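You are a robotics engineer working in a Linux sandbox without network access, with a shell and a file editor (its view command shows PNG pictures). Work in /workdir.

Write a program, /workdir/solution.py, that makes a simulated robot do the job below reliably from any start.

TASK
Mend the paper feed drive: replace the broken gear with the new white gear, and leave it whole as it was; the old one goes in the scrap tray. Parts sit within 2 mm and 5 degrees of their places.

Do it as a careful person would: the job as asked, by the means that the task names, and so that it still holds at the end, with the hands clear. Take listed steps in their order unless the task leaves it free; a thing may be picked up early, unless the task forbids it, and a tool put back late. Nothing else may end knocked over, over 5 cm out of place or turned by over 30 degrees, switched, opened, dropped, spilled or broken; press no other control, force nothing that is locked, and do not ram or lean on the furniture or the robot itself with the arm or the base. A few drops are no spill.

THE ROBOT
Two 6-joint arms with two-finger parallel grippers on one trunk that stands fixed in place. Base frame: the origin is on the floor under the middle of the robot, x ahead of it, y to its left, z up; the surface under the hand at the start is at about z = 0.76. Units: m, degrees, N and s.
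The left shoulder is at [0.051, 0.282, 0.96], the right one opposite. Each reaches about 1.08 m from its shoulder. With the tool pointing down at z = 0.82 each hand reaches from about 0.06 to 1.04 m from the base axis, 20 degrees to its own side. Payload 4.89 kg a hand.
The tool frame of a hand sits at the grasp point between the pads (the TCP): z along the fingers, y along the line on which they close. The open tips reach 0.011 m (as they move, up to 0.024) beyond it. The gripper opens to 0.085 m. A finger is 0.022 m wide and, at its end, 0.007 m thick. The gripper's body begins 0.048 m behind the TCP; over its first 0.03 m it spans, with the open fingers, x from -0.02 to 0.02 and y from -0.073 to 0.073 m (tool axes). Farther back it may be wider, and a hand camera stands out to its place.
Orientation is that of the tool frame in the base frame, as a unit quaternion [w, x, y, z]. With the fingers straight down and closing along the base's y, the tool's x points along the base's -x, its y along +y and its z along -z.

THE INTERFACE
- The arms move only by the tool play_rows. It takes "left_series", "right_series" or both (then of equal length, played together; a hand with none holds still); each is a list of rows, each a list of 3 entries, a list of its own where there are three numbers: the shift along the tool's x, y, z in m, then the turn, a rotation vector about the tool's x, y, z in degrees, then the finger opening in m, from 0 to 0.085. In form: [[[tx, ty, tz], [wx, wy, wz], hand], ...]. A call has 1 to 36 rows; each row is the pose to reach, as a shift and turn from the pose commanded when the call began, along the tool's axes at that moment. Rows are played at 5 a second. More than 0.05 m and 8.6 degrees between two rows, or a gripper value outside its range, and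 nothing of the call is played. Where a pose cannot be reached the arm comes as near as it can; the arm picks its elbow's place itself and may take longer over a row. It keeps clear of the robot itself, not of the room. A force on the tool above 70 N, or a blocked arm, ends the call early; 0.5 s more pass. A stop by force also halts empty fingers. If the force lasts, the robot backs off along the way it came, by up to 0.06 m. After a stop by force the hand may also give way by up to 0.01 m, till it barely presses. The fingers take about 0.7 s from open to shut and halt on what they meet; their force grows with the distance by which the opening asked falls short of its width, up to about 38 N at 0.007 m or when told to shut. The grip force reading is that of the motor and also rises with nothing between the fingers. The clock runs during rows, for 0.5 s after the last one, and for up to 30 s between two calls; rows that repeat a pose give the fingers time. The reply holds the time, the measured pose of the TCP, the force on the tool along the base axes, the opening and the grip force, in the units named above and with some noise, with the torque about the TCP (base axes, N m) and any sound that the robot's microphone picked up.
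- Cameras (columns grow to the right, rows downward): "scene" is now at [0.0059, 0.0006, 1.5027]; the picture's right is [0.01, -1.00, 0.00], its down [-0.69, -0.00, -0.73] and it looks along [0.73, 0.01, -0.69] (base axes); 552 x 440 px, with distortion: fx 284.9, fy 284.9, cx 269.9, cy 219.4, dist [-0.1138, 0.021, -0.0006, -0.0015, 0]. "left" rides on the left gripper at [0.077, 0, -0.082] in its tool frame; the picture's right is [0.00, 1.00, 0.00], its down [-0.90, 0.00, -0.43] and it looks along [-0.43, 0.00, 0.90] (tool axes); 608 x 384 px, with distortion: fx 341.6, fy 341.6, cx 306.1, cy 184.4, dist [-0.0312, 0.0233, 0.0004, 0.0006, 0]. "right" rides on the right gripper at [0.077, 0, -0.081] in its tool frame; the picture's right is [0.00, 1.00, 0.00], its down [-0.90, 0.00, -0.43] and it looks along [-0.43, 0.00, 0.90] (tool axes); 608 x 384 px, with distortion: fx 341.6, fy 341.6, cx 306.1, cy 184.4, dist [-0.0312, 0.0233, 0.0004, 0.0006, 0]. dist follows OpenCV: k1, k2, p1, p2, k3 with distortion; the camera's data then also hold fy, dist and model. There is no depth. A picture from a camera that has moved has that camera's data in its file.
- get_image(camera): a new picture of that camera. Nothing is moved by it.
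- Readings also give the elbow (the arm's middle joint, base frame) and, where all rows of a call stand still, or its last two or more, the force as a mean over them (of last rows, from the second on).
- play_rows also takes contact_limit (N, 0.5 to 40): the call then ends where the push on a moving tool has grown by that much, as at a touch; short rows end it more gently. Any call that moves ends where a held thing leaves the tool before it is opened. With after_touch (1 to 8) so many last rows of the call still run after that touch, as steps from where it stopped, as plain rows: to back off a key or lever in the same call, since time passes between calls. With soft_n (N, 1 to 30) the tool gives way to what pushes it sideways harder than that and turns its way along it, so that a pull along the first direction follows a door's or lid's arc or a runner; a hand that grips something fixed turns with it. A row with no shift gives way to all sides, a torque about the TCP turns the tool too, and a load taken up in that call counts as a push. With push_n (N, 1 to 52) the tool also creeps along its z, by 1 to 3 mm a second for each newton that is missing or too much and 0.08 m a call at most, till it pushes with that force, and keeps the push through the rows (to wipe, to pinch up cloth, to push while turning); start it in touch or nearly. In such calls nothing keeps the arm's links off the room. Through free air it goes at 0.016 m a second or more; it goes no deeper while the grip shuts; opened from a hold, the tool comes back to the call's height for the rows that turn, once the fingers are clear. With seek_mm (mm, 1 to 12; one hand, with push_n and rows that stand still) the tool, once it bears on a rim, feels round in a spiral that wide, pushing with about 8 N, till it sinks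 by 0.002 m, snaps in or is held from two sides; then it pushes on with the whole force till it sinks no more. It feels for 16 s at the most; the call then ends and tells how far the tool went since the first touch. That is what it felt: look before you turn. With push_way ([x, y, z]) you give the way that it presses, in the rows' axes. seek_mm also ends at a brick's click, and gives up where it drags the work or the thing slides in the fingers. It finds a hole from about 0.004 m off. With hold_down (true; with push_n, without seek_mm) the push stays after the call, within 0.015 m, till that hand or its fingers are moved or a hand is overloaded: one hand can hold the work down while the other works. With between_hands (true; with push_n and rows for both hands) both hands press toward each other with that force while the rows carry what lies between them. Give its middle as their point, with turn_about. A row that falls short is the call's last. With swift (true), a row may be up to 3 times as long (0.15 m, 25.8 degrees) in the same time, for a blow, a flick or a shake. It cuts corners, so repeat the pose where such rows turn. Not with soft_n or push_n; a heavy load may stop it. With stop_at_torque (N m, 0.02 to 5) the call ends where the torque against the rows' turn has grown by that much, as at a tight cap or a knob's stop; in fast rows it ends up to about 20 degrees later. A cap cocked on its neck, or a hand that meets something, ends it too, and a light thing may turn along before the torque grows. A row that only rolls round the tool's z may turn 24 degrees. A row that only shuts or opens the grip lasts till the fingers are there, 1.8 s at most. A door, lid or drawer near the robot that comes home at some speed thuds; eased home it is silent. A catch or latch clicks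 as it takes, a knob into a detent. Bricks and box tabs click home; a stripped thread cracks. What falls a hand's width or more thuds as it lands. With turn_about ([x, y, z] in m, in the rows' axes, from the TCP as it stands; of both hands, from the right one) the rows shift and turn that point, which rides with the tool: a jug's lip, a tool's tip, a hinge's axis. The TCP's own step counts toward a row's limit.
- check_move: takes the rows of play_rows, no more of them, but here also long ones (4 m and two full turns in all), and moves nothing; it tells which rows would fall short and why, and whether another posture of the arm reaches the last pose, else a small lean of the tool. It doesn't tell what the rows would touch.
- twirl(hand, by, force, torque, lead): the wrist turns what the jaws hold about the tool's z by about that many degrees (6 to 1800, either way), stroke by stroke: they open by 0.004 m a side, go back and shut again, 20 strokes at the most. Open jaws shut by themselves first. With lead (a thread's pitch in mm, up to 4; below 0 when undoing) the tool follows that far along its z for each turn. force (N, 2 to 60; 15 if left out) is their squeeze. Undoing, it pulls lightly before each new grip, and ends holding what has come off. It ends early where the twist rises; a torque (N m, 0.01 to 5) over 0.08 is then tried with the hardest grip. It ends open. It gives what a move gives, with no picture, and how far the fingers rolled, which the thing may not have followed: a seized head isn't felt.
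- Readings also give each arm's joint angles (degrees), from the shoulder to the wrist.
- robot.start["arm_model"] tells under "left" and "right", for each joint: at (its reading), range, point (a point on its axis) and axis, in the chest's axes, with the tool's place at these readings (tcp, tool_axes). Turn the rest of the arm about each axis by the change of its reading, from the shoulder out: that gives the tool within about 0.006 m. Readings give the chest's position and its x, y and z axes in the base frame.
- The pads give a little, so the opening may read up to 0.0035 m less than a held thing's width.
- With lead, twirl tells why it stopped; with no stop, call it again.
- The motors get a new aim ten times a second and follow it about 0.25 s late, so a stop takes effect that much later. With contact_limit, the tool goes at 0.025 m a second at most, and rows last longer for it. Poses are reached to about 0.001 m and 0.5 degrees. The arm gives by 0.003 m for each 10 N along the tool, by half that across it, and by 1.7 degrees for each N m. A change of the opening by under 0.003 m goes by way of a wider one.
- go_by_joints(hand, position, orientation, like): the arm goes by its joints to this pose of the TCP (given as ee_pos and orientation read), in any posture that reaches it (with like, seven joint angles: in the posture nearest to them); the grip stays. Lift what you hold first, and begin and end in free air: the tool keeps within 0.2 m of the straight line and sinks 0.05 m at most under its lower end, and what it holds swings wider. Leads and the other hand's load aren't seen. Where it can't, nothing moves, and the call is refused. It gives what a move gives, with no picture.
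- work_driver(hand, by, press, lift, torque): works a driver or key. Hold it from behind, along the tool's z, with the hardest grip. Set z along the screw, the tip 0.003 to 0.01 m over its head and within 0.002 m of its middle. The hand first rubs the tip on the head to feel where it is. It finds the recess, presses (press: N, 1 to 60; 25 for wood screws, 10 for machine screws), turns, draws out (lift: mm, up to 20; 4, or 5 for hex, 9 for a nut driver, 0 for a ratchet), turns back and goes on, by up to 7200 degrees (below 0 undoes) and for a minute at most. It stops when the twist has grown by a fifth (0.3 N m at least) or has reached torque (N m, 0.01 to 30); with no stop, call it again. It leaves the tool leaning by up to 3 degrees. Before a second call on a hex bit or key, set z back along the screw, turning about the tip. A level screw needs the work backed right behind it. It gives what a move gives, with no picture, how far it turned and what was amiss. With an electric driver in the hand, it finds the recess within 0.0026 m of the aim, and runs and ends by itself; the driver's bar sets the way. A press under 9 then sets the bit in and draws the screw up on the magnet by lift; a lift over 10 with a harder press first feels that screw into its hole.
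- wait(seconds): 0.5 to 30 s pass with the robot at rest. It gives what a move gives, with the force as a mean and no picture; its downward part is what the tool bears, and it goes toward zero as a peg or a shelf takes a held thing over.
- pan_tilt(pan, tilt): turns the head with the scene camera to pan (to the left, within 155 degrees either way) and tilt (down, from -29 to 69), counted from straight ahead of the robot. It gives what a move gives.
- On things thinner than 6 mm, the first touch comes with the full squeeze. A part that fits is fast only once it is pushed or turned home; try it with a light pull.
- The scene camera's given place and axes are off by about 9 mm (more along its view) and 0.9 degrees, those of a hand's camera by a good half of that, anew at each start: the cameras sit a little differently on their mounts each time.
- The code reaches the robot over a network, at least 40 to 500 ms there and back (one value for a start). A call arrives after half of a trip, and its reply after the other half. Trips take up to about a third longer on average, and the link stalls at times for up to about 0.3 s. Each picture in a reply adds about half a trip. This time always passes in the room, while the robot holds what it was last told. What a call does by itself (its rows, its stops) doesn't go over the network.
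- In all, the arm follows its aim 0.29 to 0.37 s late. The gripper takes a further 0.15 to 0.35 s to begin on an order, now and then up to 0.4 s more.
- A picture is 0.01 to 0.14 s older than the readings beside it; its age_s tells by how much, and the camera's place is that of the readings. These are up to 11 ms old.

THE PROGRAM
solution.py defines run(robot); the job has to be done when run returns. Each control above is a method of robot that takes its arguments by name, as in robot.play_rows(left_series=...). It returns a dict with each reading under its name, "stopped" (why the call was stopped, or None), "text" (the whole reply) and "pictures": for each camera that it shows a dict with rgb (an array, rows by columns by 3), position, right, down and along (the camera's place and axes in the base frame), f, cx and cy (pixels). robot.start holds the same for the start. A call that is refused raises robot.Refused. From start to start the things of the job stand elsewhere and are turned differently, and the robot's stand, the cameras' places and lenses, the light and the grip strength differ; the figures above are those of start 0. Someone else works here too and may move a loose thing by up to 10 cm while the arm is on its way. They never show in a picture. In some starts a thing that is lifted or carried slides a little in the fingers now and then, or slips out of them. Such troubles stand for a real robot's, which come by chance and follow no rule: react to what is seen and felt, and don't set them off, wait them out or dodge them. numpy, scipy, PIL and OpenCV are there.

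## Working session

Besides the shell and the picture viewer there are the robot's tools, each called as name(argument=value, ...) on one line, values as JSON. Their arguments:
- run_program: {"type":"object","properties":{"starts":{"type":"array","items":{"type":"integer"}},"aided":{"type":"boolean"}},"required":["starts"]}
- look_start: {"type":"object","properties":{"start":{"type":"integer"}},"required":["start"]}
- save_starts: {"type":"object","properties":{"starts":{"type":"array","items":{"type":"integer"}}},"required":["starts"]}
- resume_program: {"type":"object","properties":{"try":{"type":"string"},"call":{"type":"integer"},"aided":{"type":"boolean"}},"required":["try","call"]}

Start 0 reads:
time_s: 0.0
left_ee_pos: [0.4978, 0.2578, 1.1338]
left_orientation: [0.0, 0.0, 1.0, 0.0]
left_ft_force: [-0.2, -0.2, -0.7]
left_ft_torque: [-0.01, -0.01, -0.01]
left_grip_width: 0.0851
left_finger_force: 0.0
left_joint angles: [3.7, -6.0, 0.0, 97.0, 91.0, 90.0, 3.6]
left_elbow: [0.0126, 0.4157, 1.3823]
right_ee_pos: [0.5985, -0.1949, 1.1246]
right_orientation: [0.0, 0.0, 1.0, 0.0]
right_ft_force: [-0.3, -0.4, 0.7]
right_ft_torque: [-0.03, -0.01, -0.01]
right_grip_width: 0.0852
right_finger_force: 0.0
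right_joint angles: [9.4, 10.4, 0.0, 81.3, 91.7, 90.0, 9.4]
right_elbow: [0.1326, -0.4007, 1.3801]
chest position: [0.0, -0.0, 0.9601]
chest axes: [[1.0, -0.0002, 0.0], [0.0002, 1.0, 0.0], [0.0, 0.0, 1.0]]
head pan, tilt: [0.4, 43.3]
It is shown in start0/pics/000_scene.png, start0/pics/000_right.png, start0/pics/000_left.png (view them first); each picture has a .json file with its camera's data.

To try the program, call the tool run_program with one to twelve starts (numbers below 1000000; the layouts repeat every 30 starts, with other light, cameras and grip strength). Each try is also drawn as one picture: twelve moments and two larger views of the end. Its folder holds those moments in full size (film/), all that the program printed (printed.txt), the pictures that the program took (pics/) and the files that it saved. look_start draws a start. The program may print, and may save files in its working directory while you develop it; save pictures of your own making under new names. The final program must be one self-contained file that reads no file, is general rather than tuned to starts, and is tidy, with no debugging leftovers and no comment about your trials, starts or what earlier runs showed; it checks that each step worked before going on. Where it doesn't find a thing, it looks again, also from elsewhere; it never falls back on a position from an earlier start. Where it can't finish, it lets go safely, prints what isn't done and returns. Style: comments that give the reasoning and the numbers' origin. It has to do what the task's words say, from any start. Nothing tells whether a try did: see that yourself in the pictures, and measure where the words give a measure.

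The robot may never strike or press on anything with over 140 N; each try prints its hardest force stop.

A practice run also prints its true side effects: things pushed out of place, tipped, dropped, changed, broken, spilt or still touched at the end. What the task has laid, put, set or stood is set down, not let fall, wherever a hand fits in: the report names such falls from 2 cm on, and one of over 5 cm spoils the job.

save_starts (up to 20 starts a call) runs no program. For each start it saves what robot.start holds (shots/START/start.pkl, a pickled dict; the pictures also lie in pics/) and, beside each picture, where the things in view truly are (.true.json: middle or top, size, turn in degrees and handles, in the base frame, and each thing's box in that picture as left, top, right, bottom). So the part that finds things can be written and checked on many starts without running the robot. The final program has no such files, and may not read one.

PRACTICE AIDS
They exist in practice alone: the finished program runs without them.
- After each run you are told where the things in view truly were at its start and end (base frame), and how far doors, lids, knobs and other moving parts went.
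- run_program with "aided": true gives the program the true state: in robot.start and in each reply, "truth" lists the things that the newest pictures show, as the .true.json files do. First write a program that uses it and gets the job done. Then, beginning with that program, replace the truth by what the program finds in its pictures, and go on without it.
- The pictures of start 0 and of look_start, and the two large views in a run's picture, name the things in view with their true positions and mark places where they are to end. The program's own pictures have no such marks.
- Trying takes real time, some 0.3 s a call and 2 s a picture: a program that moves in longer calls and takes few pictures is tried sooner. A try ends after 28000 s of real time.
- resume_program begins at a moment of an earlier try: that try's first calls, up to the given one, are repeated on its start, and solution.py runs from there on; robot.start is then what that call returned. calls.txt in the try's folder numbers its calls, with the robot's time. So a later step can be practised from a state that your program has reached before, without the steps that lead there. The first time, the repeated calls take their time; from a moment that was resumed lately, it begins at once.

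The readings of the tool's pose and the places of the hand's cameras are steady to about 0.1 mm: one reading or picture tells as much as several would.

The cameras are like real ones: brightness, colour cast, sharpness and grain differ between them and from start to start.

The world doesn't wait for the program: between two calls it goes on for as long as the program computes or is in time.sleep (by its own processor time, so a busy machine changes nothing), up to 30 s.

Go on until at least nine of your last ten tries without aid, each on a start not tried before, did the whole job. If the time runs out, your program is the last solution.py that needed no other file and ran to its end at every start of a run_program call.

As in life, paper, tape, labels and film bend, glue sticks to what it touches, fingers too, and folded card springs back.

```bash
cd /workdir; ls -laR . | head -50; cat start0/pics/*.json; nproc; free -g
```

```text
.:
total 16
drwxr-xr-x  4 agent agent 4096 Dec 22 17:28 .
drwxr-xr-x 22 root  root  4096 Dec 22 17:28 ..
drwxr-xr-x  2 agent agent 4096 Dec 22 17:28 pics
drwxr-xr-x  3 agent agent 4096 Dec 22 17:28 start0

./pics:
total 8
drwxr-xr-x 2 agent agent 4096 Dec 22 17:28 .
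drwxr-xr-x 4 agent agent 4096 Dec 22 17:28 ..

./start0:
total 12
drwxr-xr-x 3 agent agent 4096 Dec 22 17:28 .
drwxr-xr-x 4 agent agent 4096 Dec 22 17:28 ..
drwxr-xr-x 2 agent agent 4096 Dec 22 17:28 pics

./start0/pics:
total 916
drwxr-xr-x 2 agent agent   4096 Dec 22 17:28 .
drwxr-xr-x 3 agent agent   4096 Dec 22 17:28 ..
-rw-r--r-- 1 agent agent    272 Jan  1  1970 000_left.json
-rw-r--r-- 1 agent agent 300196 Jan  1  1970 000_left.png
-rw-r--r-- 1 agent agent    274 Jan  1  1970 000_right.json
-rw-r--r-- 1 agent agent 284489 Jan  1  1970 000_right.png
-rw-r--r-- 1 agent agent    273 Jan  1  1970 000_scene.json
-rw-r--r-- 1 agent agent 325245 Jan  1  1970 000_scene.png
{"position": [0.4213, 0.2573, 1.2153], "right": [-0.0003, 1.0, -0.002], "down": [0.9035, 0.001, 0.4287], "along": [0.4287, -0.0017, -0.9035], "f": 341.6, "cx": 306.1, "cy": 184.4, "fy": 341.6, "dist": [-0.0312, 0.0233, 0.0004, 0.0006, 0], "model": "radial", "age_s": 0.05}{"position": [0.521, -0.1948, 1.2069], "right": [0.0002, 1.0, -0.0018], "down": [0.9034, 0.0006, 0.4289], "along": [0.4289, -0.0017, -0.9034], "f": 341.6, "cx": 306.1, "cy": 184.4, "fy": 341.6, "dist": [-0.0312, 0.0233, 0.0004, 0.0006, 0], "model": "radial", "age_s": 0.028}{"position": [0.0059, 0.0006, 1.5027], "right": [0.0069, -1.0, 0.0], "down": [-0.6856, -0.0048, -0.7279], "along": [0.7279, 0.005, -0.6857], "f": 284.9, "cx": 269.9, "cy": 219.4, "fy": 284.9, "dist": [-0.1138, 0.021, -0.0006, -0.0015, 0], "model": "radial", "age_s": 0.045}2
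               total        used        free      shared  buff/cache   available
Mem:               3           0           3           0           0           3
Swap:              0           0           0
```

View /workdir/start0/pics/000_scene.png

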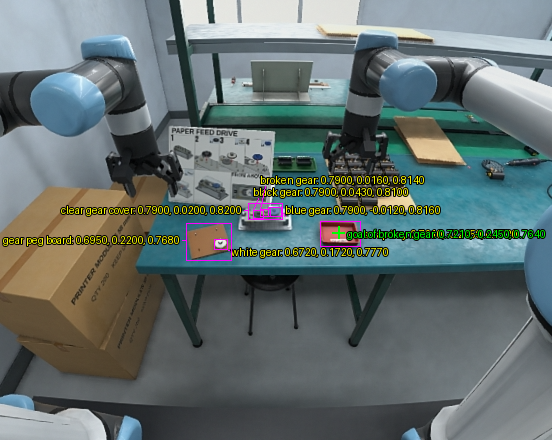

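View /workdir/start0/pics/000_right.png

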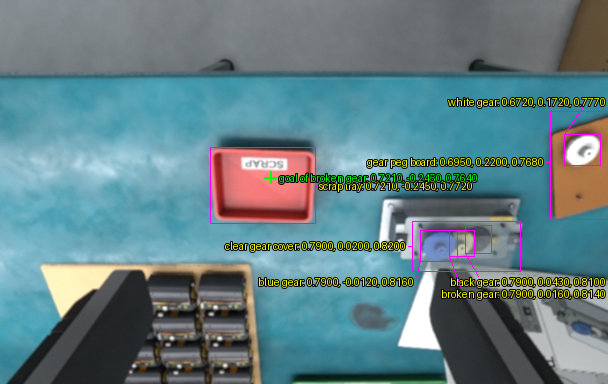

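View /workdir/start0/pics/000_left.png

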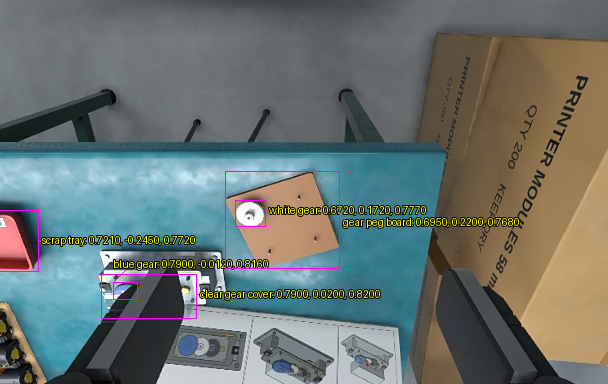

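save_starts(starts=[0,1,2,3,4,5,6,7,8,9,10,11,12,13,14,15,16,17,18,19])

```text
shots/0: start.pkl, pics/000_scene.true.json, pics/000_right.true.json, pics/000_left.true.json
shots/1: start.pkl, pics/000_scene.true.json, pics/000_right.true.json, pics/000_left.true.json
shots/2: start.pkl, pics/000_scene.true.json, pics/000_right.true.json, pics/000_left.true.json
shots/3: start.pkl, pics/000_scene.true.json, pics/000_right.true.json, pics/000_left.true.json
shots/4: start.pkl, pics/000_scene.true.json, pics/000_right.true.json, pics/000_left.true.json
shots/5: start.pkl, pics/000_scene.true.json, pics/000_right.true.json, pics/000_left.true.json
shots/6: start.pkl, pics/000_scene.true.json, pics/000_right.true.json, pics/000_left.true.json
shots/7: start.pkl, pics/000_scene.true.json, pics/000_right.true.json, pics/000_left.true.json
shots/8: start.pkl, pics/000_scene.true.json, pics/000_right.true.json, pics/000_left.true.json
shots/9: start.pkl, pics/000_scene.true.json, pics/000_right.true.json, pics/000_left.true.json
shots/10: start.pkl, pics/000_scene.true.json, pics/000_right.true.json, pics/000_left.true.json
shots/11: start.pkl, pics/000_scene.true.json, pics/000_right.true.json, pics/000_left.true.json
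shots/12: start.pkl, pics/000_scene.true.json, pics/000_right.true.json, pics/000_left.true.json
shots/13: start.pkl, pics/000_scene.true.json, pics/000_right.true.json, pics/000_left.true.json
shots/14: start.pkl, pics/000_scene.true.json, pics/000_right.true.json, pics/000_left.true.json
shots/15: start.pkl, pics/000_scene.true.json, pics/000_right.true.json, pics/000_left.true.json
shots/16: start.pkl, pics/000_scene.true.json, pics/000_right.true.json, pics/000_left.true.json
shots/17: start.pkl, pics/000_scene.true.json, pics/000_right.true.json, pics/000_left.true.json
shots/18: start.pkl, pics/000_scene.true.json, pics/000_right.true.json, pics/000_left.true.json
shots/19: start.pkl, pics/000_scene.true.json, pics/000_right.true.json, pics/000_left.true.json
```

look_start(start=1)

```text
time_s: 0.0
left_ee_pos: [0.6608, 0.4054, 1.0773]
left_orientation: [0.0, 0.0, 1.0, 0.0]
left_ft_force: [-0.9, 0.2, 0.1]
left_ft_torque: [0.01, 0.02, -0.03]
left_grip_width: 0.0853
left_finger_force: 0.1
left_joint angles: [-11.5, 13.3, 0.0, 84.7, 98.0, 90.0, -11.5]
left_elbow: [0.1577, 0.4332, 1.3734]
right_ee_pos: [0.5487, -0.1152, 1.0594]
right_orientation: [0.0, 0.0, 1.0, 0.0]
right_ft_force: [-0.5, 0.8, -0.1]
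right_ft_torque: [0.01, 0.03, 0.0]
right_grip_width: 0.0853
right_finger_force: 0.0
right_joint angles: [18.5, 10.2, 0.0, 91.1, 101.3, 90.0, 18.5]
right_elbow: [0.1296, -0.3886, 1.3778]
chest position: [-0.0003, 0.0001, 0.9601]
chest axes: [[1.0, -0.0002, 0.0], [0.0002, 1.0, 0.0], [0.0, 0.0, 1.0]]
head pan, tilt: [-1.9, 37.4]
pictures: runs/002_start1/pics/000_scene.png, runs/002_start1/pics/000_right.png, runs/002_start1/pics/000_left.png
```

```bash
cd /workdir; ls -R shots/0 runs; cat shots/0/pics/*.true.json; python3 -c "
import pickle
d=pickle.load(open('shots/0/start.pkl','rb'))
for k,v in d.items():
    if k!='pictures': print(k,':',v)
for k,v in d['pictures'].items(): print(k,{a:b for a,b in v.items() if a!='rgb'})
"; python3 -V; pip list 2>/dev/null
```

```text
runs:
002_start1

runs/002_start1:
pics

runs/002_start1/pics:
000_left.json
000_left.png
000_right.json
000_right.png
000_scene.json
000_scene.png

shots/0:
pics
start.pkl

shots/0/pics:
000_left.json
000_left.png
000_left.true.json
000_right.json
000_right.png
000_right.true.json
000_scene.json
000_scene.png
000_scene.true.json
{"time_s": 0.0, "things": [{"name": "black gear", "centre": [0.79, 0.043, 0.81], "size": [0.039, 0.039, 0.014], "yaw": -90.0, "tilt": 0, "foot_top_z": [0.803, 0.817]}, {"name": "white gear", "centre": [0.672, 0.172, 0.777], "size": [0.039, 0.039, 0.022], "yaw": -71.0, "tilt": 0, "foot_top_z": [0.766, 0.788], "box": [235, 200, 265, 226]}, {"name": "blue gear", "centre": [0.79, -0.012, 0.816], "size": [0.044, 0.044, 0.027], "yaw": -90.0, "tilt": 0, "foot_top_z": [0.803, 0.83], "box": [113, 282, 137, 299]}, {"name": "clear gear cover", "centre": [0.79, 0.02, 0.82], "size": [0.12, 0.054, 0.036], "yaw": -90.0, "tilt": 0, "foot_top_z": [0.802, 0.838], "box": [101, 274, 196, 318]}, {"name":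 "broken gear", "centre": [0.79, 0.016, 0.814], "size": [0.039, 0.039, 0.022], "yaw": -90.0, "tilt": 0, "foot_top_z": [0.803, 0.825]}, {"name": "scrap tray", "top": [0.721, -0.245, 0.764], "size": [0.114, 0.084], "yaw": -92.0}, {"name": "scrap tray", "centre": [0.721, -0.245, 0.772], "size": [0.13, 0.1, 0.024], "yaw": -92.0, "tilt": 0, "foot_top_z": [0.76, 0.784], "box": [-11, 210, 38, 271]}, {"name": "gear peg board", "centre": [0.695, 0.22, 0.768], "size": [0.136, 0.136, 0.016], "yaw": -71.0, "tilt": 0, "foot_top_z": [0.76, 0.776], "box": [225, 171, 339, 268]}]}{"time_s": 0.0, "things": [{"name": "black gear", "centre": [0.79, 0.043, 0.81], "size": [0.039, 0.039, 0.014], "yaw": -90.0, "tilt": 0, "foot_top_z": [0.803, 0.817], "box": [465, 225, 491, 253]}, {"name": "white gear", "centre": [0.672, 0.172, 0.777], "size": [0.039, 0.039, 0.022], "yaw": -71.0, "tilt": 0, "foot_top_z": [0.766, 0.788], "box": [564, 134, 600, 165]}, {"name": "blue gear", "centre": [0.79, -0.012, 0.816], "size": [0.044, 0.044, 0.027], "yaw": -90.0, "tilt": 0, "foot_top_z": [0.803, 0.83], "box": [420, 230, 457, 261]}, {"name": "clear gear cover", "centre": [0.79, 0.02, 0.82], "size": [0.12, 0.054, 0.036], "yaw": -90.0, "tilt": 0, "foot_top_z": [0.802, 0.838], "box": [412, 221, 520, 271]}, {"name": "broken gear", "centre": [0.79, 0.016, 0.814], "size": [0.039, 0.039, 0.022], "yaw": -90.0, "tilt": 0, "foot_top_z": [0.803, 0.825], "box": [449, 230, 474, 256]}, {"name": "scrap tray", "top": [0.721, -0.245, 0.764], "size": [0.114, 0.084], "yaw": -92.0}, {"name": "scrap tray", "centre": [0.721, -0.245, 0.772], "size": [0.13, 0.1, 0.024], "yaw": -92.0, "tilt": 0, "foot_top_z": [0.76, 0.784], "box": [210, 147, 315, 223]}, {"name": "gear peg board", "centre": [0.695, 0.22, 0.768], "size": [0.136, 0.136, 0.016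], "yaw": -71.0, "tilt": 0, "foot_top_z": [0.76, 0.776], "box": [550, 111, 624, 219]}]}{"time_s": 0.0, "things": [{"name": "black gear", "centre": [0.79, 0.043, 0.81], "size": [0.039, 0.039, 0.014], "yaw": -90.0, "tilt": 0, "foot_top_z": [0.803, 0.817], "box": [253, 210, 263, 218]}, {"name": "white gear", "centre": [0.672, 0.172, 0.777], "size": [0.039, 0.039, 0.022], "yaw": -71.0, "tilt": 0, "foot_top_z": [0.766, 0.788], "box": [214, 239, 227, 249]}, {"name": "blue gear", "centre": [0.79, -0.012, 0.816], "size": [0.044, 0.044, 0.027], "yaw": -90.0, "tilt": 0, "foot_top_z": [0.803, 0.83], "box": [268, 207, 281, 216]}, {"name": "clear gear cover", "centre": [0.79, 0.02, 0.82], "size": [0.12, 0.054, 0.036], "yaw": -90.0, "tilt": 0, "foot_top_z": [0.802, 0.838], "box": [248, 203, 282, 219]}, {"name": "broken gear", "centre": [0.79, 0.016, 0.814], "size": [0.039, 0.039, 0.022], "yaw": -90.0, "tilt": 0, "foot_top_z": [0.803, 0.825], "box": [260, 209, 270, 216]}, {"name": "scrap tray", "top": [0.721, -0.245, 0.764], "size": [0.114, 0.084], "yaw": -92.0}, {"name": "scrap tray", "centre": [0.721, -0.245, 0.772], "size": [0.13, 0.1, 0.024], "yaw": -92.0, "tilt": 0, "foot_top_z": [0.76, 0.784], "box": [320, 221, 360, 246]}, {"name": "gear peg board", "centre": [0.695, 0.22, 0.768], "size": [0.136, 0.136, 0.016], "yaw": -71.0, "tilt": 0, "foot_top_z": [0.76, 0.776], "box": [186, 223, 231, 260]}]}stopped : None
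text : time_s: 0.0
left_ee_pos: [0.4978, 0.2578, 1.1338]
left_orientation: [0.0, 0.0, 1.0, 0.0]
left_ft_force: [-0.2, -0.2, -0.7]
left_ft_torque: [-0.01, -0.01, -0.01]
left_grip_width: 0.0851
left_finger_force: 0.0
left_joint angles: [3.7, -6.0, 0.0, 97.0, 91.0, 90.0, 3.6]
left_elbow: [0.0126, 0.4157, 1.3823]
right_ee_pos: [0.5985, -0.1949, 1.1246]
right_orientation: [0.0, 0.0, 1.0, 0.0]
right_ft_force: [-0.3, -0.4, 0.7]
right_ft_torque: [-0.03, -0.01, -0.01]
right_grip_width: 0.0852
right_finger_force: 0.0
right_joint angles: [9.4, 10.4, 0.0, 81.3, 91.7, 90.0, 9.4]
right_elbow: [0.1326, -0.4007, 1.3801]
chest position: [0.0, -0.0, 0.9601]
chest axes: [[1.0, -0.0002, 0.0], [0.0002, 1.0, 0.0], [0.0, 0.0, 1.0]]
head pan, tilt: [0.4, 43.3]
time_s : 0.0
left_ee_pos : [0.4978, 0.2578, 1.1338]
left_orientation : [0.0, 0.0, 1.0, 0.0]
left_ft_force : [-0.2, -0.2, -0.7]
left_ft_torque : [-0.01, -0.01, -0.01]
left_grip_width : 0.0851
left_finger_force : 0.0
left_joint angles : [3.7, -6.0, 0.0, 97.0, 91.0, 90.0, 3.6]
left_elbow : [0.0126, 0.4157, 1.3823]
right_ee_pos : [0.5985, -0.1949, 1.1246]
right_orientation : [0.0, 0.0, 1.0, 0.0]
right_ft_force : [-0.3, -0.4, 0.7]
right_ft_torque : [-0.03, -0.01, -0.01]
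right_grip_width : 0.0852
right_finger_force : 0.0
right_joint angles : [9.4, 10.4, 0.0, 81.3, 91.7, 90.0, 9.4]
right_elbow : [0.1326, -0.4007, 1.3801]
chest position : [0.0, -0.0, 0.9601]
chest axes : [[1.0, -0.0002, 0.0], [0.0002, 1.0, 0.0], [0.0, 0.0, 1.0]]
head pan, tilt : [0.4, 43.3]
arm_model : {'left': {'at': [3.65, -6.04, 0.0, 97.04, 90.99, 90.0, 3.64], 'range': [[-170.0, 170.0], [-95.0, 112.0], [0.0, 0.0], [2.0, 164.0], [-66.0, 273.0], [-170.0, 170.0], [-175.0, 175.0]], 'point': [[0.06, 0.42, 0.0], [0.0512, 0.2823, 0.0], [0.0512, 0.2823, 0.0], [0.0149, 0.4159, 0.4226], [0.4061, 0.3909, 0.4158], [0.398, 0.2642, 0.4158], [0.4978, 0.2578, 0.3158]], 'axis': [[0.0, 0.0, -1.0], [0.0637, 0.998, 0.0], [0.0, 0.0, 0.0], [0.0637, 0.998, 0.0], [-0.0637, -0.998, 0.0], [0.998, -0.0637, 0.0], [0.0, 0.0001, 1.0]], 'slides': [False, False, False, False, False, False, False], 'tcp': [0.4978, 0.2578, 0.1738], 'tool_axes': [[-1.0, 0.0002, 0.0], [0.0002, 1.0, -0.0001], [0.0, -0.0001, -1.0]]}, 'right': {'at': [9.44, 10.35, 0.0, 81.33, 91.68, 90.0, 9.45], 'range': [[-170.0, 170.0], [-95.0, 112.0], [0.0, 0.0], [2.0, 164.0], [-66.0, 273.0], [-170.0, 170.0], [-175.0, 175.0]], 'point': [[0.06, -0.42, 0.0], [0.0374, -0.2839, 0.0], [0.0374, -0.2839, 0.0], [0.1342, -0.4006, 0.4181], [0.5207, -0.3363, 0.4066], [0.4999, -0.2111, 0.4066], [0.5986, -0.1947, 0.3066]], 'axis': [[0.0, 0.0, 1.0], [-0.1639, 0.9865, 0.0], [0.0, 0.0, 0.0], [-0.1639, 0.9865, 0.0], [0.1639, -0.9865, 0.0], [-0.9865, -0.1639, 0.0], [0.0, 0.0, -1.0]], 'slides': [False, False, False, False, False, False, False], 'tcp': [0.5986, -0.1947, 0.1645], 'tool_axes': [[-1.0, 0.0002, 0.0], [0.0002, 1.0, 0.0], [0.0, 0.0, -1.0]]}}
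scene {'position': array([5.9000e-03, 6.0000e-04, 1.5027e+00]), 'right': array([ 0.0069, -1.    ,  0.    ]), 'down': array([-0.6856, -0.0048, -0.7279]), 'along': array([ 0.7279,  0.005 , -0.6857]), 'f': 284.9, 'cx': 269.9, 'cy': 219.4, 'fy': 284.9, 'dist': array([-0.1138,  0.021 , -0.0006, -0.0015,  0.    ]), 'model': 'radial', 'age_s': 0.045}
right {'position': array([ 0.521 , -0.1948,  1.2069]), 'right': array([ 2.0e-04,  1.0e+00, -1.8e-03]), 'down': array([9.034e-01, 6.000e-04, 4.289e-01]), 'along': array([ 0.4289, -0.0017, -0.9034]), 'f': 341.6, 'cx': 306.1, 'cy': 184.4, 'fy': 341.6, 'dist': array([-0.0312,  0.0233,  0.0004,  0.0006,  0.    ]), 'model': 'radial', 'age_s': 0.028}
left {'position': array([0.4213, 0.2573, 1.2153]), 'right': array([-3.e-04,  1.e+00, -2.e-03]), 'down': array([0.9035, 0.001 , 0.4287]), 'along': array([ 0.4287, -0.0017, -0.9035]), 'f': 341.6, 'cx': 306.1, 'cy': 184.4, 'fy': 341.6, 'dist': array([-0.0312,  0.0233,  0.0004,  0.0006,  0.    ]), 'model': 'radial', 'age_s': 0.05}
Python 3.13.15
```

View /workdir/runs/002_start1/pics/000_scene.png

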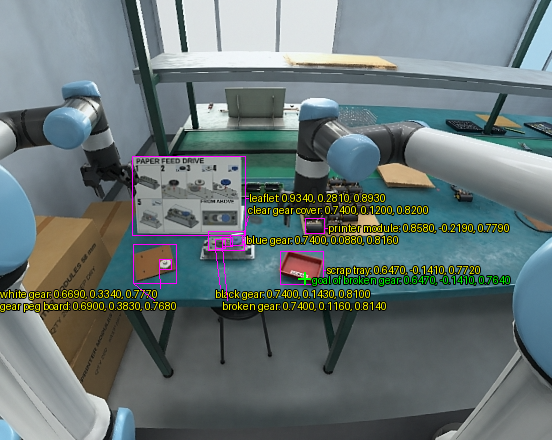

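View /workdir/runs/002_start1/pics/000_right.png

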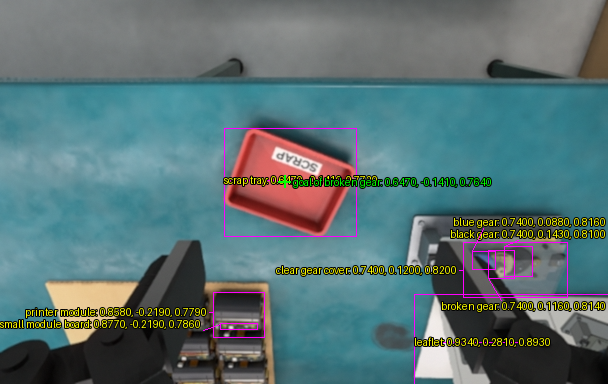

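```bash
cd /workdir; cat > tab.py <<'E'
import json,glob,pickle,sys
for s in sorted(int(x.split('/')[-1]) for x in glob.glob('shots/*')):
    T={}
    for c in ['scene','left','right']:
        for t in json.load(open(f'shots/{s}/pics/000_{c}.true.json'))['things']:
            if 'centre' in t: T[t['name']]=t
    d=pickle.load(open(f'shots/{s}/start.pkl','rb'))
    print('---',s,d['left_ee_pos'],d['right_ee_pos'],d['head pan, tilt'],d['chest position'])
    for k,t in sorted(T.items()):
        print('   ',k,t['centre'],t['size'],t['yaw'],t['tilt'],t['foot_top_z'])
E
python3 tab.py
python3 -c "
from PIL import Image
W=Image.new('RGB',(552*3,440*2))
for i in range(6):
    W.paste(Image.open(f'shots/{i+2}/pics/000_scene.png'),(552*(i%3),440*(i//3)))
W.save('pics/m1.png')
"
```

```text
--- 0 [0.4978, 0.2578, 1.1338] [0.5985, -0.1949, 1.1246] [0.4, 43.3] [0.0, -0.0, 0.9601]
    black gear [0.79, 0.043, 0.81] [0.039, 0.039, 0.014] -90.0 0 [0.803, 0.817]
    blue gear [0.79, -0.012, 0.816] [0.044, 0.044, 0.027] -90.0 0 [0.803, 0.83]
    broken gear [0.79, 0.016, 0.814] [0.039, 0.039, 0.022] -90.0 0 [0.803, 0.825]
    clear gear cover [0.79, 0.02, 0.82] [0.12, 0.054, 0.036] -90.0 0 [0.802, 0.838]
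    gear peg board [0.695, 0.22, 0.768] [0.136, 0.136, 0.016] -71.0 0 [0.76, 0.776]
    scrap tray [0.721, -0.245, 0.772] [0.13, 0.1, 0.024] -92.0 0 [0.76, 0.784]
    white gear [0.672, 0.172, 0.777] [0.039, 0.039, 0.022] -71.0 0 [0.766, 0.788]
--- 1 [0.6608, 0.4054, 1.0773] [0.5487, -0.1152, 1.0594] [-1.9, 37.4] [-0.0003, 0.0001, 0.9601]
    black gear [0.74, 0.143, 0.81] [0.039, 0.039, 0.014] -90.0 0 [0.803, 0.817]
    blue gear [0.74, 0.088, 0.816] [0.044, 0.044, 0.027] -90.0 0 [0.803, 0.83]
    broken gear [0.74, 0.116, 0.814] [0.039, 0.039, 0.022] -90.0 0 [0.803, 0.825]
    clear gear cover [0.74, 0.12, 0.82] [0.12, 0.054, 0.036] -90.0 0 [0.802, 0.838]
    gear peg board [0.69, 0.383, 0.768] [0.136, 0.136, 0.016] -68.0 0 [0.76, 0.776]
    leaflet [0.934, 0.281, 0.893] [0.42, 0.193, 0.265] -92.0 0 [0.76, 1.025]
    printer module [0.858, -0.219, 0.779] [0.071, 0.062, 0.032] 88.0 180 [0.763, 0.795]
    scrap tray [0.647, -0.141, 0.772] [0.13, 0.1, 0.024] -112.0 0 [0.76, 0.784]
    small module board [0.877, -0.219, 0.786] [0.054, 0.011, 0.004] 88.0 180 [0.784, 0.788]
    white gear [0.669, 0.334, 0.777] [0.039, 0.039, 0.022] -68.0 0 [0.766, 0.788]
--- 2 [0.5947, 0.2336, 1.0606] [0.5853, -0.3466, 1.0576] [-13.1, 30.3] [-0.0, -0.0, 0.96]
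    black gear [0.84, -0.007, 0.81] [0.039, 0.039, 0.014] -90.0 0 [0.803, 0.817]
    blue gear [0.84, -0.062, 0.816] [0.044, 0.044, 0.027] -90.0 0 [0.803, 0.83]
    broken gear [0.84, -0.034, 0.814] [0.039, 0.039, 0.022] -90.0 0 [0.803, 0.825]
    clear gear cover [0.84, -0.03, 0.82] [0.12, 0.054, 0.036] -90.0 0 [0.802, 0.838]
    gear peg board [0.769, 0.231, 0.768] [0.136, 0.136, 0.016] -78.0 0 [0.76, 0.776]
    scrap tray [0.786, -0.324, 0.772] [0.13, 0.1, 0.024] -109.0 0 [0.76, 0.784]
    white gear [0.74, 0.186, 0.777] [0.039, 0.039, 0.022] -78.0 0 [0.766, 0.788]
--- 3 [0.6557, 0.4597, 1.0633] [0.541, -0.1465, 1.123] [15.2, 43.7] [0.0001, 0.0, 0.96]
    black gear [0.79, 0.143, 0.81] [0.039, 0.039, 0.014] -90.0 0 [0.803, 0.817]
    blue gear [0.79, 0.088, 0.816] [0.044, 0.044, 0.027] -90.0 0 [0.803, 0.83]
    broken gear [0.79, 0.116, 0.814] [0.039, 0.039, 0.022] -90.0 0 [0.803, 0.825]
    clear gear cover [0.79, 0.12, 0.82] [0.12, 0.054, 0.036] -90.0 0 [0.802, 0.838]
    gear peg board [0.727, 0.387, 0.768] [0.136, 0.136, 0.016] -90.0 0 [0.76, 0.776]
    leaflet [0.977, 0.27, 0.893] [0.42, 0.193, 0.265] -87.0 0 [0.76, 1.025]
    white gear [0.689, 0.349, 0.777] [0.039, 0.039, 0.022] -90.0 0 [0.766, 0.788]
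--- 4 [0.6875, 0.374, 1.0597] [0.5248, -0.1965, 1.1072] [0.2, 42.1] [0.0, -0.0, 0.9599]
    black gear [0.84, -0.007, 0.81] [0.039, 0.039, 0.014] -90.0 0 [0.803, 0.817]
    blue gear [0.84, -0.062, 0.816] [0.044, 0.044, 0.027] -90.0 0 [0.803, 0.83]
    broken gear [0.84, -0.034, 0.814] [0.039, 0.039, 0.022] -90.0 0 [0.803, 0.825]
    clear gear cover [0.84, -0.03, 0.82] [0.12, 0.054, 0.036] -90.0 0 [0.802, 0.838]
    gear peg board [0.788, 0.226, 0.768] [0.136, 0.136, 0.016] -120.0 0 [0.76, 0.776]
    leaflet [1.004, 0.13, 0.893] [0.42, 0.193, 0.265] -91.0 0 [0.76, 1.025]
    scrap tray [0.736, -0.04, 0.775] [0.13, 0.1, 0.024] -129.0 3 [0.76, 0.791]
    white gear [0.735, 0.212, 0.777] [0.039, 0.039, 0.022] -120.0 0 [0.766, 0.788]
--- 5 [0.515, 0.2218, 1.124] [0.6386, -0.3588, 1.0567] [-9.4, 35.2] [-0.0001, 0.0001, 0.9599]
    black gear [0.79, -0.007, 0.81] [0.039, 0.039, 0.014] -90.0 0 [0.803, 0.817]
    blue gear [0.79, -0.062, 0.816] [0.044, 0.044, 0.027] -90.0 0 [0.803, 0.83]
    broken gear [0.79, -0.034, 0.814] [0.039, 0.039, 0.022] -90.0 0 [0.803, 0.825]
    clear gear cover [0.79, -0.03, 0.82] [0.12, 0.054, 0.036] -90.0 0 [0.802, 0.838]
    gear peg board [0.668, 0.206, 0.768] [0.136, 0.136, 0.016] -93.0 0 [0.76, 0.776]
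    printer module [0.975, -0.45, 0.779] [0.071, 0.062, 0.032] 90.0 180 [0.763, 0.795]
    scrap tray [0.692, -0.289, 0.772] [0.13, 0.1, 0.024] -70.0 0 [0.76, 0.784]
    small module board [0.995, -0.371, 0.786] [0.054, 0.011, 0.004] 89.0 180 [0.784, 0.788]
    white gear [0.628, 0.17, 0.777] [0.039, 0.039, 0.022] -93.0 0 [0.766, 0.788]
--- 6 [0.5013, 0.33, 1.1105] [0.471, -0.0578, 1.1285] [17.0, 45.3] [0.0, -0.0, 0.9599]
    black gear [0.79, 0.143, 0.81] [0.039, 0.039, 0.014] -90.0 0 [0.803, 0.817]
    blue gear [0.79, 0.088, 0.816] [0.044, 0.044, 0.027] -90.0 0 [0.803, 0.83]
    broken gear [0.79, 0.116, 0.814] [0.039, 0.039, 0.022] -90.0 0 [0.803, 0.825]
    clear gear cover [0.79, 0.12, 0.82] [0.12, 0.054, 0.036] -90.0 0 [0.802, 0.838]
    gear peg board [0.718, 0.392, 0.768] [0.136, 0.136, 0.016] -94.0 0 [0.76, 0.776]
    scrap tray [0.695, 0.033, 0.775] [0.13, 0.1, 0.024] 58.0 3 [0.76, 0.791]
    white gear [0.677, 0.357, 0.777] [0.039, 0.039, 0.022] -94.0 0 [0.766, 0.788]
--- 7 [0.6435, 0.4693, 1.0684] [0.6369, -0.1933, 1.028] [9.4, 42.7] [0.0001, 0.0001, 0.96]
    black gear [0.84, 0.143, 0.81] [0.039, 0.039, 0.014] -90.0 0 [0.803, 0.817]
    blue gear [0.84, 0.088, 0.816] [0.044, 0.044, 0.027] -90.0 0 [0.803, 0.83]
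    broken gear [0.84, 0.116, 0.814] [0.039, 0.039, 0.022] -90.0 0 [0.803, 0.825]
    clear gear cover [0.84, 0.12, 0.82] [0.12, 0.054, 0.036] -90.0 0 [0.802, 0.838]
    gear peg board [0.764, 0.376, 0.768] [0.136, 0.136, 0.016] -108.0 0 [0.76, 0.776]
    printer module [0.959, -0.299, 0.779] [0.071, 0.062, 0.032] 88.0 180 [0.763, 0.795]
    scrap tray [0.745, -0.08, 0.772] [0.13, 0.1, 0.024] -94.0 0 [0.76, 0.784]
    small module board [0.978, -0.3, 0.786] [0.054, 0.011, 0.004] 88.0 180 [0.784, 0.788]
    white gear [0.716, 0.352, 0.777] [0.039, 0.039, 0.022] -108.0 0 [0.766, 0.788]
--- 8 [0.6254, 0.3486, 1.121] [0.552, -0.0983, 1.1205] [13.3, 45.7] [0.0001, -0.0003, 0.9599]
    black gear [0.74, 0.143, 0.81] [0.039, 0.039, 0.014] -90.0 0 [0.803, 0.817]
    blue gear [0.74, 0.088, 0.816] [0.044, 0.044, 0.027] -90.0 0 [0.803, 0.83]
    broken gear [0.74, 0.116, 0.814] [0.039, 0.039, 0.022] -90.0 0 [0.803, 0.825]
    clear gear cover [0.74, 0.12, 0.82] [0.12, 0.054, 0.036] -90.0 0 [0.802, 0.838]
    gear peg board [0.698, 0.388, 0.768] [0.136, 0.136, 0.016] -123.0 0 [0.76, 0.776]
    leaflet [0.926, 0.324, 0.893] [0.42, 0.193, 0.265] -86.0 0 [0.76, 1.025]
    scrap tray [0.725, -0.111, 0.772] [0.13, 0.1, 0.024] -105.0 0 [0.76, 0.784]
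    white gear [0.645, 0.377, 0.777] [0.039, 0.039, 0.022] -123.0 0 [0.766, 0.788]
--- 9 [0.5283, 0.3006, 1.1195] [0.5459, -0.2503, 1.1227] [4.6, 42.6] [0.0001, -0.0001, 0.96]
    black gear [0.84, 0.043, 0.81] [0.039, 0.039, 0.014] -90.0 0 [0.803, 0.817]
    blue gear [0.84, -0.012, 0.816] [0.044, 0.044, 0.027] -90.0 0 [0.803, 0.83]
    broken gear [0.84, 0.016, 0.814] [0.039, 0.039, 0.022] -90.0 0 [0.803, 0.825]
    clear gear cover [0.84, 0.02, 0.82] [0.12, 0.054, 0.036] -90.0 0 [0.802, 0.838]
    gear peg board [0.797, 0.27, 0.768] [0.136, 0.136, 0.016] -104.0 0 [0.76, 0.776]
    white gear [0.75, 0.242, 0.777] [0.039, 0.039, 0.022] -104.0 0 [0.766, 0.788]
--- 10 [0.5133, 0.2251, 1.1298] [0.5371, -0.1606, 1.1264] [-3.9, 45.9] [-0.0001, -0.0001, 0.9598]
    black gear [0.74, 0.043, 0.81] [0.039, 0.039, 0.014] -90.0 0 [0.803, 0.817]
    blue gear [0.74, -0.012, 0.816] [0.044, 0.044, 0.027] -90.0 0 [0.803, 0.83]
    broken gear [0.74, 0.016, 0.814] [0.039, 0.039, 0.022] -90.0 0 [0.803, 0.825]
    clear gear cover [0.74, 0.02, 0.82] [0.12, 0.054, 0.036] -90.0 0 [0.802, 0.838]
    gear peg board [0.699, 0.246, 0.768] [0.136, 0.136, 0.016] -98.0 0 [0.76, 0.776]
    scrap tray [0.643, -0.192, 0.772] [0.13, 0.1, 0.024] -61.0 0 [0.76, 0.784]
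    white gear [0.656, 0.214, 0.777] [0.039, 0.039, 0.022] -98.0 0 [0.766, 0.788]
--- 11 [0.4892, 0.2734, 1.1208] [0.5619, -0.2486, 1.0438] [-3.7, 40.4] [-0.0001, -0.0001, 0.9602]
    black gear [0.79, 0.093, 0.81] [0.039, 0.039, 0.014] -90.0 0 [0.803, 0.817]
    blue gear [0.79, 0.038, 0.816] [0.044, 0.044, 0.027] -90.0 0 [0.803, 0.83]
    broken gear [0.79, 0.066, 0.814] [0.039, 0.039, 0.022] -90.0 0 [0.803, 0.825]
    clear gear cover [0.79, 0.07, 0.82] [0.12, 0.054, 0.036] -90.0 0 [0.802, 0.838]
    gear peg board [0.737, 0.281, 0.768] [0.136, 0.136, 0.016] -79.0 0 [0.76, 0.776]
    printer module [0.908, -0.269, 0.779] [0.071, 0.062, 0.032] 88.0 180 [0.763, 0.795]
    scrap tray [0.759, -0.228, 0.772] [0.13, 0.1, 0.024] -107.0 0 [0.76, 0.784]
    small module board [0.927, -0.269, 0.786] [0.054, 0.011, 0.004] 88.0 180 [0.784, 0.788]
    white gear [0.708, 0.236, 0.777] [0.039, 0.039, 0.022] -79.0 0 [0.766, 0.788]
--- 12 [0.5225, 0.2032, 1.0293] [0.5869, -0.3119, 1.0808] [2.8, 43.2] [-0.0, 0.0001, 0.9598]
    black gear [0.84, -0.057, 0.81] [0.039, 0.039, 0.014] -90.0 0 [0.803, 0.817]
    blue gear [0.84, -0.112, 0.816] [0.044, 0.044, 0.027] -90.0 0 [0.803, 0.83]
    broken gear [0.84, -0.084, 0.814] [0.039, 0.039, 0.022] -90.0 0 [0.803, 0.825]
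    clear gear cover [0.84, -0.08, 0.82] [0.12, 0.054, 0.036] -90.0 0 [0.802, 0.838]
    gear peg board [0.794, 0.156, 0.768] [0.136, 0.136, 0.016] -103.0 0 [0.76, 0.776]
    scrap tray [0.746, -0.056, 0.776] [0.13, 0.1, 0.024] -50.0 3 [0.76, 0.791]
    white gear [0.748, 0.127, 0.777] [0.039, 0.039, 0.022] -103.0 0 [0.766, 0.788]
--- 13 [0.5511, 0.3288, 1.0838] [0.5516, -0.0991, 1.042] [-2.0, 53.8] [0.0001, 0.0001, 0.96]
    black gear [0.84, 0.143, 0.81] [0.039, 0.039, 0.014] -90.0 0 [0.803, 0.817]
    blue gear [0.84, 0.088, 0.816] [0.044, 0.044, 0.027] -90.0 0 [0.803, 0.83]
    broken gear [0.84, 0.116, 0.814] [0.039, 0.039, 0.022] -90.0 0 [0.803, 0.825]
    clear gear cover [0.84, 0.12, 0.82] [0.12, 0.054, 0.036] -90.0 0 [0.802, 0.838]
    gear peg board [0.765, 0.343, 0.768] [0.136, 0.136, 0.016] -115.0 0 [0.76, 0.776]
    scrap tray [0.736, -0.062, 0.772] [0.13, 0.1, 0.024] -68.0 0 [0.76, 0.784]
    white gear [0.714, 0.325, 0.777] [0.039, 0.039, 0.022] -115.0 0 [0.766, 0.788]
--- 14 [0.5481, 0.1177, 1.133] [0.6191, -0.295, 1.0388] [-5.3, 40.4] [-0.0, 0.0001, 0.96]
    black gear [0.89, -0.057, 0.81] [0.039, 0.039, 0.014] -90.0 0 [0.803, 0.817]
    blue gear [0.89, -0.112, 0.816] [0.044, 0.044, 0.027] -90.0 0 [0.803, 0.83]
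    broken gear [0.89, -0.084, 0.814] [0.039, 0.039, 0.022] -90.0 0 [0.803, 0.825]
    clear gear cover [0.89, -0.08, 0.82] [0.12, 0.054, 0.036] -90.0 0 [0.802, 0.838]
    gear peg board [0.8, 0.127, 0.768] [0.136, 0.136, 0.016] -117.0 0 [0.76, 0.776]
    scrap tray [0.814, -0.284, 0.772] [0.13, 0.1, 0.024] -59.0 0 [0.76, 0.784]
    white gear [0.749, 0.11, 0.777] [0.039, 0.039, 0.022] -117.0 0 [0.766, 0.788]
--- 15 [0.53, 0.1824, 1.1318] [0.5825, -0.2898, 1.0434] [0.2, 46.1] [0.0, 0.0001, 0.96]
    black gear [0.74, -0.007, 0.81] [0.039, 0.039, 0.014] -90.0 0 [0.803, 0.817]
    blue gear [0.74, -0.062, 0.816] [0.044, 0.044, 0.027] -90.0 0 [0.803, 0.83]
    broken gear [0.74, -0.034, 0.814] [0.039, 0.039, 0.022] -90.0 0 [0.803, 0.825]
    clear gear cover [0.74, -0.03, 0.82] [0.12, 0.054, 0.036] -90.0 0 [0.802, 0.838]
    gear peg board [0.672, 0.225, 0.768] [0.136, 0.136, 0.016] -107.0 0 [0.76, 0.776]
    printer module [0.926, -0.37, 0.779] [0.071, 0.062, 0.032] 89.0 180 [0.763, 0.795]
    scrap tray [0.648, -0.181, 0.772] [0.13, 0.1, 0.024] -65.0 0 [0.76, 0.784]
    small module board [0.878, -0.45, 0.786] [0.054, 0.011, 0.004] 88.0 180 [0.784, 0.788]
    white gear [0.624, 0.2, 0.777] [0.039, 0.039, 0.022] -107.0 0 [0.766, 0.788]
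--- 16 [0.5279, 0.1882, 1.1175] [0.5793, -0.2237, 1.0406] [1.2, 46.2] [0.0001, -0.0001, 0.9599]
    black gear [0.79, 0.043, 0.81] [0.039, 0.039, 0.014] -90.0 0 [0.803, 0.817]
    blue gear [0.79, -0.012, 0.816] [0.044, 0.044, 0.027] -90.0 0 [0.803, 0.83]
    broken gear [0.79, 0.016, 0.814] [0.039, 0.039, 0.022] -90.0 0 [0.803, 0.825]
    clear gear cover [0.79, 0.02, 0.82] [0.12, 0.054, 0.036] -90.0 0 [0.802, 0.838]
    gear peg board [0.76, 0.23, 0.768] [0.136, 0.136, 0.016] -69.0 0 [0.76, 0.776]
    printer module [0.908, -0.319, 0.779] [0.071, 0.062, 0.032] 88.0 180 [0.763, 0.795]
    scrap tray [0.699, -0.235, 0.772] [0.13, 0.1, 0.024] -90.0 0 [0.76, 0.784]
    small module board [0.927, -0.319, 0.786] [0.054, 0.011, 0.004] 88.0 180 [0.784, 0.788]
    white gear [0.738, 0.181, 0.777] [0.039, 0.039, 0.022] -69.0 0 [0.766, 0.788]
--- 17 [0.5409, 0.1471, 1.1099] [0.5903, -0.3317, 1.0275] [-12.0, 43.9] [0.0, 0.0, 0.9601]
    black gear [0.84, -0.007, 0.81] [0.039, 0.039, 0.014] -90.0 0 [0.803, 0.817]
    blue gear [0.84, -0.062, 0.816] [0.044, 0.044, 0.027] -90.0 0 [0.803, 0.83]
    broken gear [0.84, -0.034, 0.814] [0.039, 0.039, 0.022] -90.0 0 [0.803, 0.825]
    clear gear cover [0.84, -0.03, 0.82] [0.12, 0.054, 0.036] -90.0 0 [0.802, 0.838]
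    gear peg board [0.792, 0.151, 0.768] [0.136, 0.136, 0.016] -83.0 0 [0.76, 0.776]
    printer module [0.958, -0.369, 0.779] [0.071, 0.062, 0.032] 88.0 180 [0.763, 0.795]
    scrap tray [0.785, -0.301, 0.772] [0.13, 0.1, 0.024] -119.0 0 [0.76, 0.784]
    white gear [0.759, 0.108, 0.777] [0.039, 0.039, 0.022] -83.0 0 [0.766, 0.788]
--- 18 [0.6055, 0.2287, 1.0853] [0.6437, -0.3092, 1.1125] [-8.5, 44.3] [0.0, -0.0, 0.96]
    black gear [0.84, -0.007, 0.81] [0.039, 0.039, 0.014] -90.0 0 [0.803, 0.817]
    blue gear [0.84, -0.062, 0.816] [0.044, 0.044, 0.027] -90.0 0 [0.803, 0.83]
    broken gear [0.84, -0.034, 0.814] [0.039, 0.039, 0.022] -90.0 0 [0.803, 0.825]
    clear gear cover [0.84, -0.03, 0.82] [0.12, 0.054, 0.036] -90.0 0 [0.802, 0.838]
    gear peg board [0.731, 0.176, 0.768] [0.136, 0.136, 0.016] -104.0 0 [0.76, 0.776]
    scrap tray [0.794, -0.296, 0.772] [0.13, 0.1, 0.024] -121.0 0 [0.76, 0.784]
    white gear [0.685, 0.148, 0.777] [0.039, 0.039, 0.022] -104.0 0 [0.766, 0.788]
--- 19 [0.5826, 0.3578, 1.0525] [0.6558, -0.2215, 1.0388] [-6.6, 34.9] [0.0001, 0.0002, 0.9601]
    black gear [0.79, 0.043, 0.81] [0.039, 0.039, 0.014] -90.0 0 [0.803, 0.817]
    blue gear [0.79, -0.012, 0.816] [0.044, 0.044, 0.027] -90.0 0 [0.803, 0.83]
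    broken gear [0.79, 0.016, 0.814] [0.039, 0.039, 0.022] -90.0 0 [0.803, 0.825]
    clear gear cover [0.79, 0.02, 0.82] [0.12, 0.054, 0.036] -90.0 0 [0.802, 0.838]
    gear peg board [0.698, 0.267, 0.768] [0.136, 0.136, 0.016] -107.0 0 [0.76, 0.776]
    leaflet [0.949, 0.199, 0.893] [0.42, 0.193, 0.265] -85.0 0 [0.76, 1.025]
    printer module [0.976, -0.32, 0.779] [0.071, 0.062, 0.032] 89.0 180 [0.763, 0.795]
    scrap tray [0.685, -0.056, 0.772] [0.13, 0.1, 0.024] 103.0 0 [0.76, 0.784]
    small module board [0.995, -0.321, 0.786] [0.054, 0.011, 0.004] 89.0 180 [0.784, 0.788]
    white gear [0.651, 0.242, 0.777] [0.039, 0.039, 0.022] -107.0 0 [0.766, 0.788]
```

View /workdir/pics/m1.png

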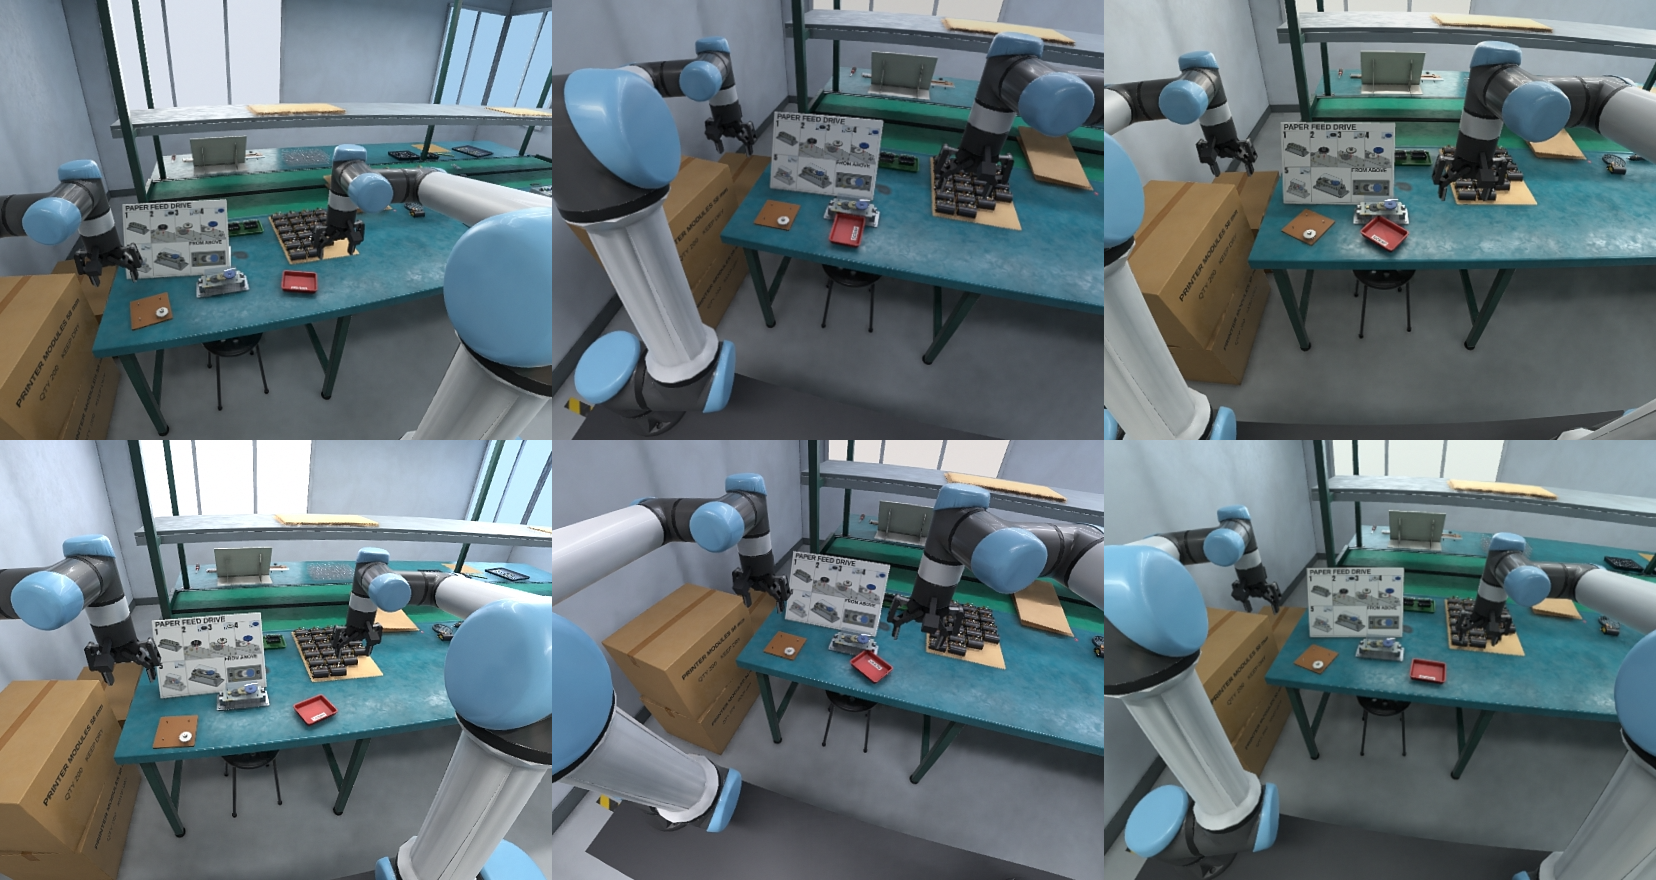

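```bash
cd /workdir; cat > lib.py <<'E'
import numpy as np, cv2, pickle, json
from scipy.spatial.transform import Rotation as Rot

def quat_R(q): return Rot.from_quat([q[1],q[2],q[3],q[0]]).as_matrix()
def down(yaw=0.0, lean=0.0):
    R0=np.diag([-1.,1.,-1.])
    return Rot.from_euler('z',yaw,degrees=True).as_matrix()@Rot.from_euler('y',lean,degrees=True).as_matrix()@R0
CAMP=np.array([0.077,0,-0.082]); CAMA=np.array([-0.4287,0,0.9035])
class Arm:
    def __init__(s,robot,side):
        s.r=robot; s.side=side; s.last=robot.start
        s.p,s.R=s.meas(); s.g=min(0.085,robot.start[side+'_grip_width'])
    def meas(s):
        return np.array(s.last[s.side+'_ee_pos'],float),quat_R(s.last[s.side+'_orientation'])
    def F(s): return np.array(s.last[s.side+'_ft_force'])
    def T(s): return np.array(s.last[s.side+'_ft_torque'])
    def w(s): return s.last[s.side+'_grip_width']
    def play(s,poses,**kw):
        rows=[[ (s.R.T@(p-s.p)).tolist(), Rot.from_matrix(s.R.T@R).as_rotvec(degrees=True).tolist(), float(g)] for p,R,g in poses]
        s.last=s.r.play_rows(**{s.side+'_series':rows},**kw)
        if s.last['stopped'] or 'push_n' in kw or 'soft_n' in kw:
            s.p,s.R=s.meas(); s.g=poses[-1][2]
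        else: s.p,s.R,s.g=poses[-1]
        return s.last
    def go(s,p=None,R=None,g=None,step=0.04,astep=8,hold=0,**kw):
        p=s.p if p is None else np.array(p,float); R=s.R if R is None else R; g=s.g if g is None else g
        rv=Rot.from_matrix(s.R.T@R).as_rotvec()
        n=int(max(1,np.ceil(np.linalg.norm(p-s.p)/step),np.ceil(np.degrees(np.linalg.norm(rv))/astep)))
        P=[(s.p+(p-s.p)*k/n, s.R@Rot.from_rotvec(rv*k/n).as_matrix(), g) for k in range(1,n+1)]
        P+= [P[-1]]*hold
        for i in range(0,len(P),36):
            r=s.play(P[i:i+36],**kw)
            if r['stopped']: break
        return r
    def look(s,target,dist,R,off=(0,0,0)):
        c=np.array(target)-dist*(R@CAMA)
        return s.go(c-R@CAMP+np.array(off),R)
    def pic(s):
        r=s.r.get_image(camera=s.side); s.last=r
        return r['pictures'][s.side]
    def say(s,tag=''):
        p,R=s.meas()
        print(tag,'t',s.last['time_s'],'p',p.round(4),'err',((p-s.p)*1000).round(1),'rot',Rot.from_matrix(R@s.R.T).as_rotvec(degrees=True).round(2),'F',s.F(),'T',s.T(),'w',s.w(),'gf',s.last[s.side+'_finger_force'],'stop',s.last['stopped'],[l for l in s.last['text'].split('\n') if not l.startswith(('left_','right_','chest','head','time_s'))])
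def thing(r,name):
    for t in r['truth']:
        if t['name']==name and 'centre' in t: return t
E
cat > mk.sh <<'E'
#!/bin/bash
cat lib.py $1 > solution.py
E
chmod +x mk.sh
cat > e1.py <<'E'
def run(robot):
    print(robot.start['truth'])
    L=Arm(robot,'left')
    c=np.array([0.79,0.02,0.82])
    # leaflet
    for y in (0.08,0.19,0.30):
      for z,x in ((0.95,1.02),(0.83,0.94)):
        L.look([x,y,z],0.27,down(0,-20)); L.say('leaf'); L.pic()
    L.go([0.7,0.1,1.0],down())
    for d,yaw,lean in ((0.25,0,25),(0.17,0,25),(0.17,0,0),(0.17,0,-25),(0.17,-45,-15),(0.17,-90,-20),(0.17,-90,10),(0.17,45,-15),(0.17,90,-20)):
        L.look(c,d,down(yaw,lean)); L.say('drive'); L.pic()
    L.go(L.p+[0,0,0.05]); 
    L.look([0.695,0.22,0.77],0.2,down(0,25));L.pic()
    L.look([0.672,0.172,0.777],0.15,down(0,0));L.pic()
    L.look([0.672,0.172,0.777],0.17,down(-60,-25));L.pic()
    print(L.last['text'])
E
./mk.sh e1.py
```

```text
(no output)
```

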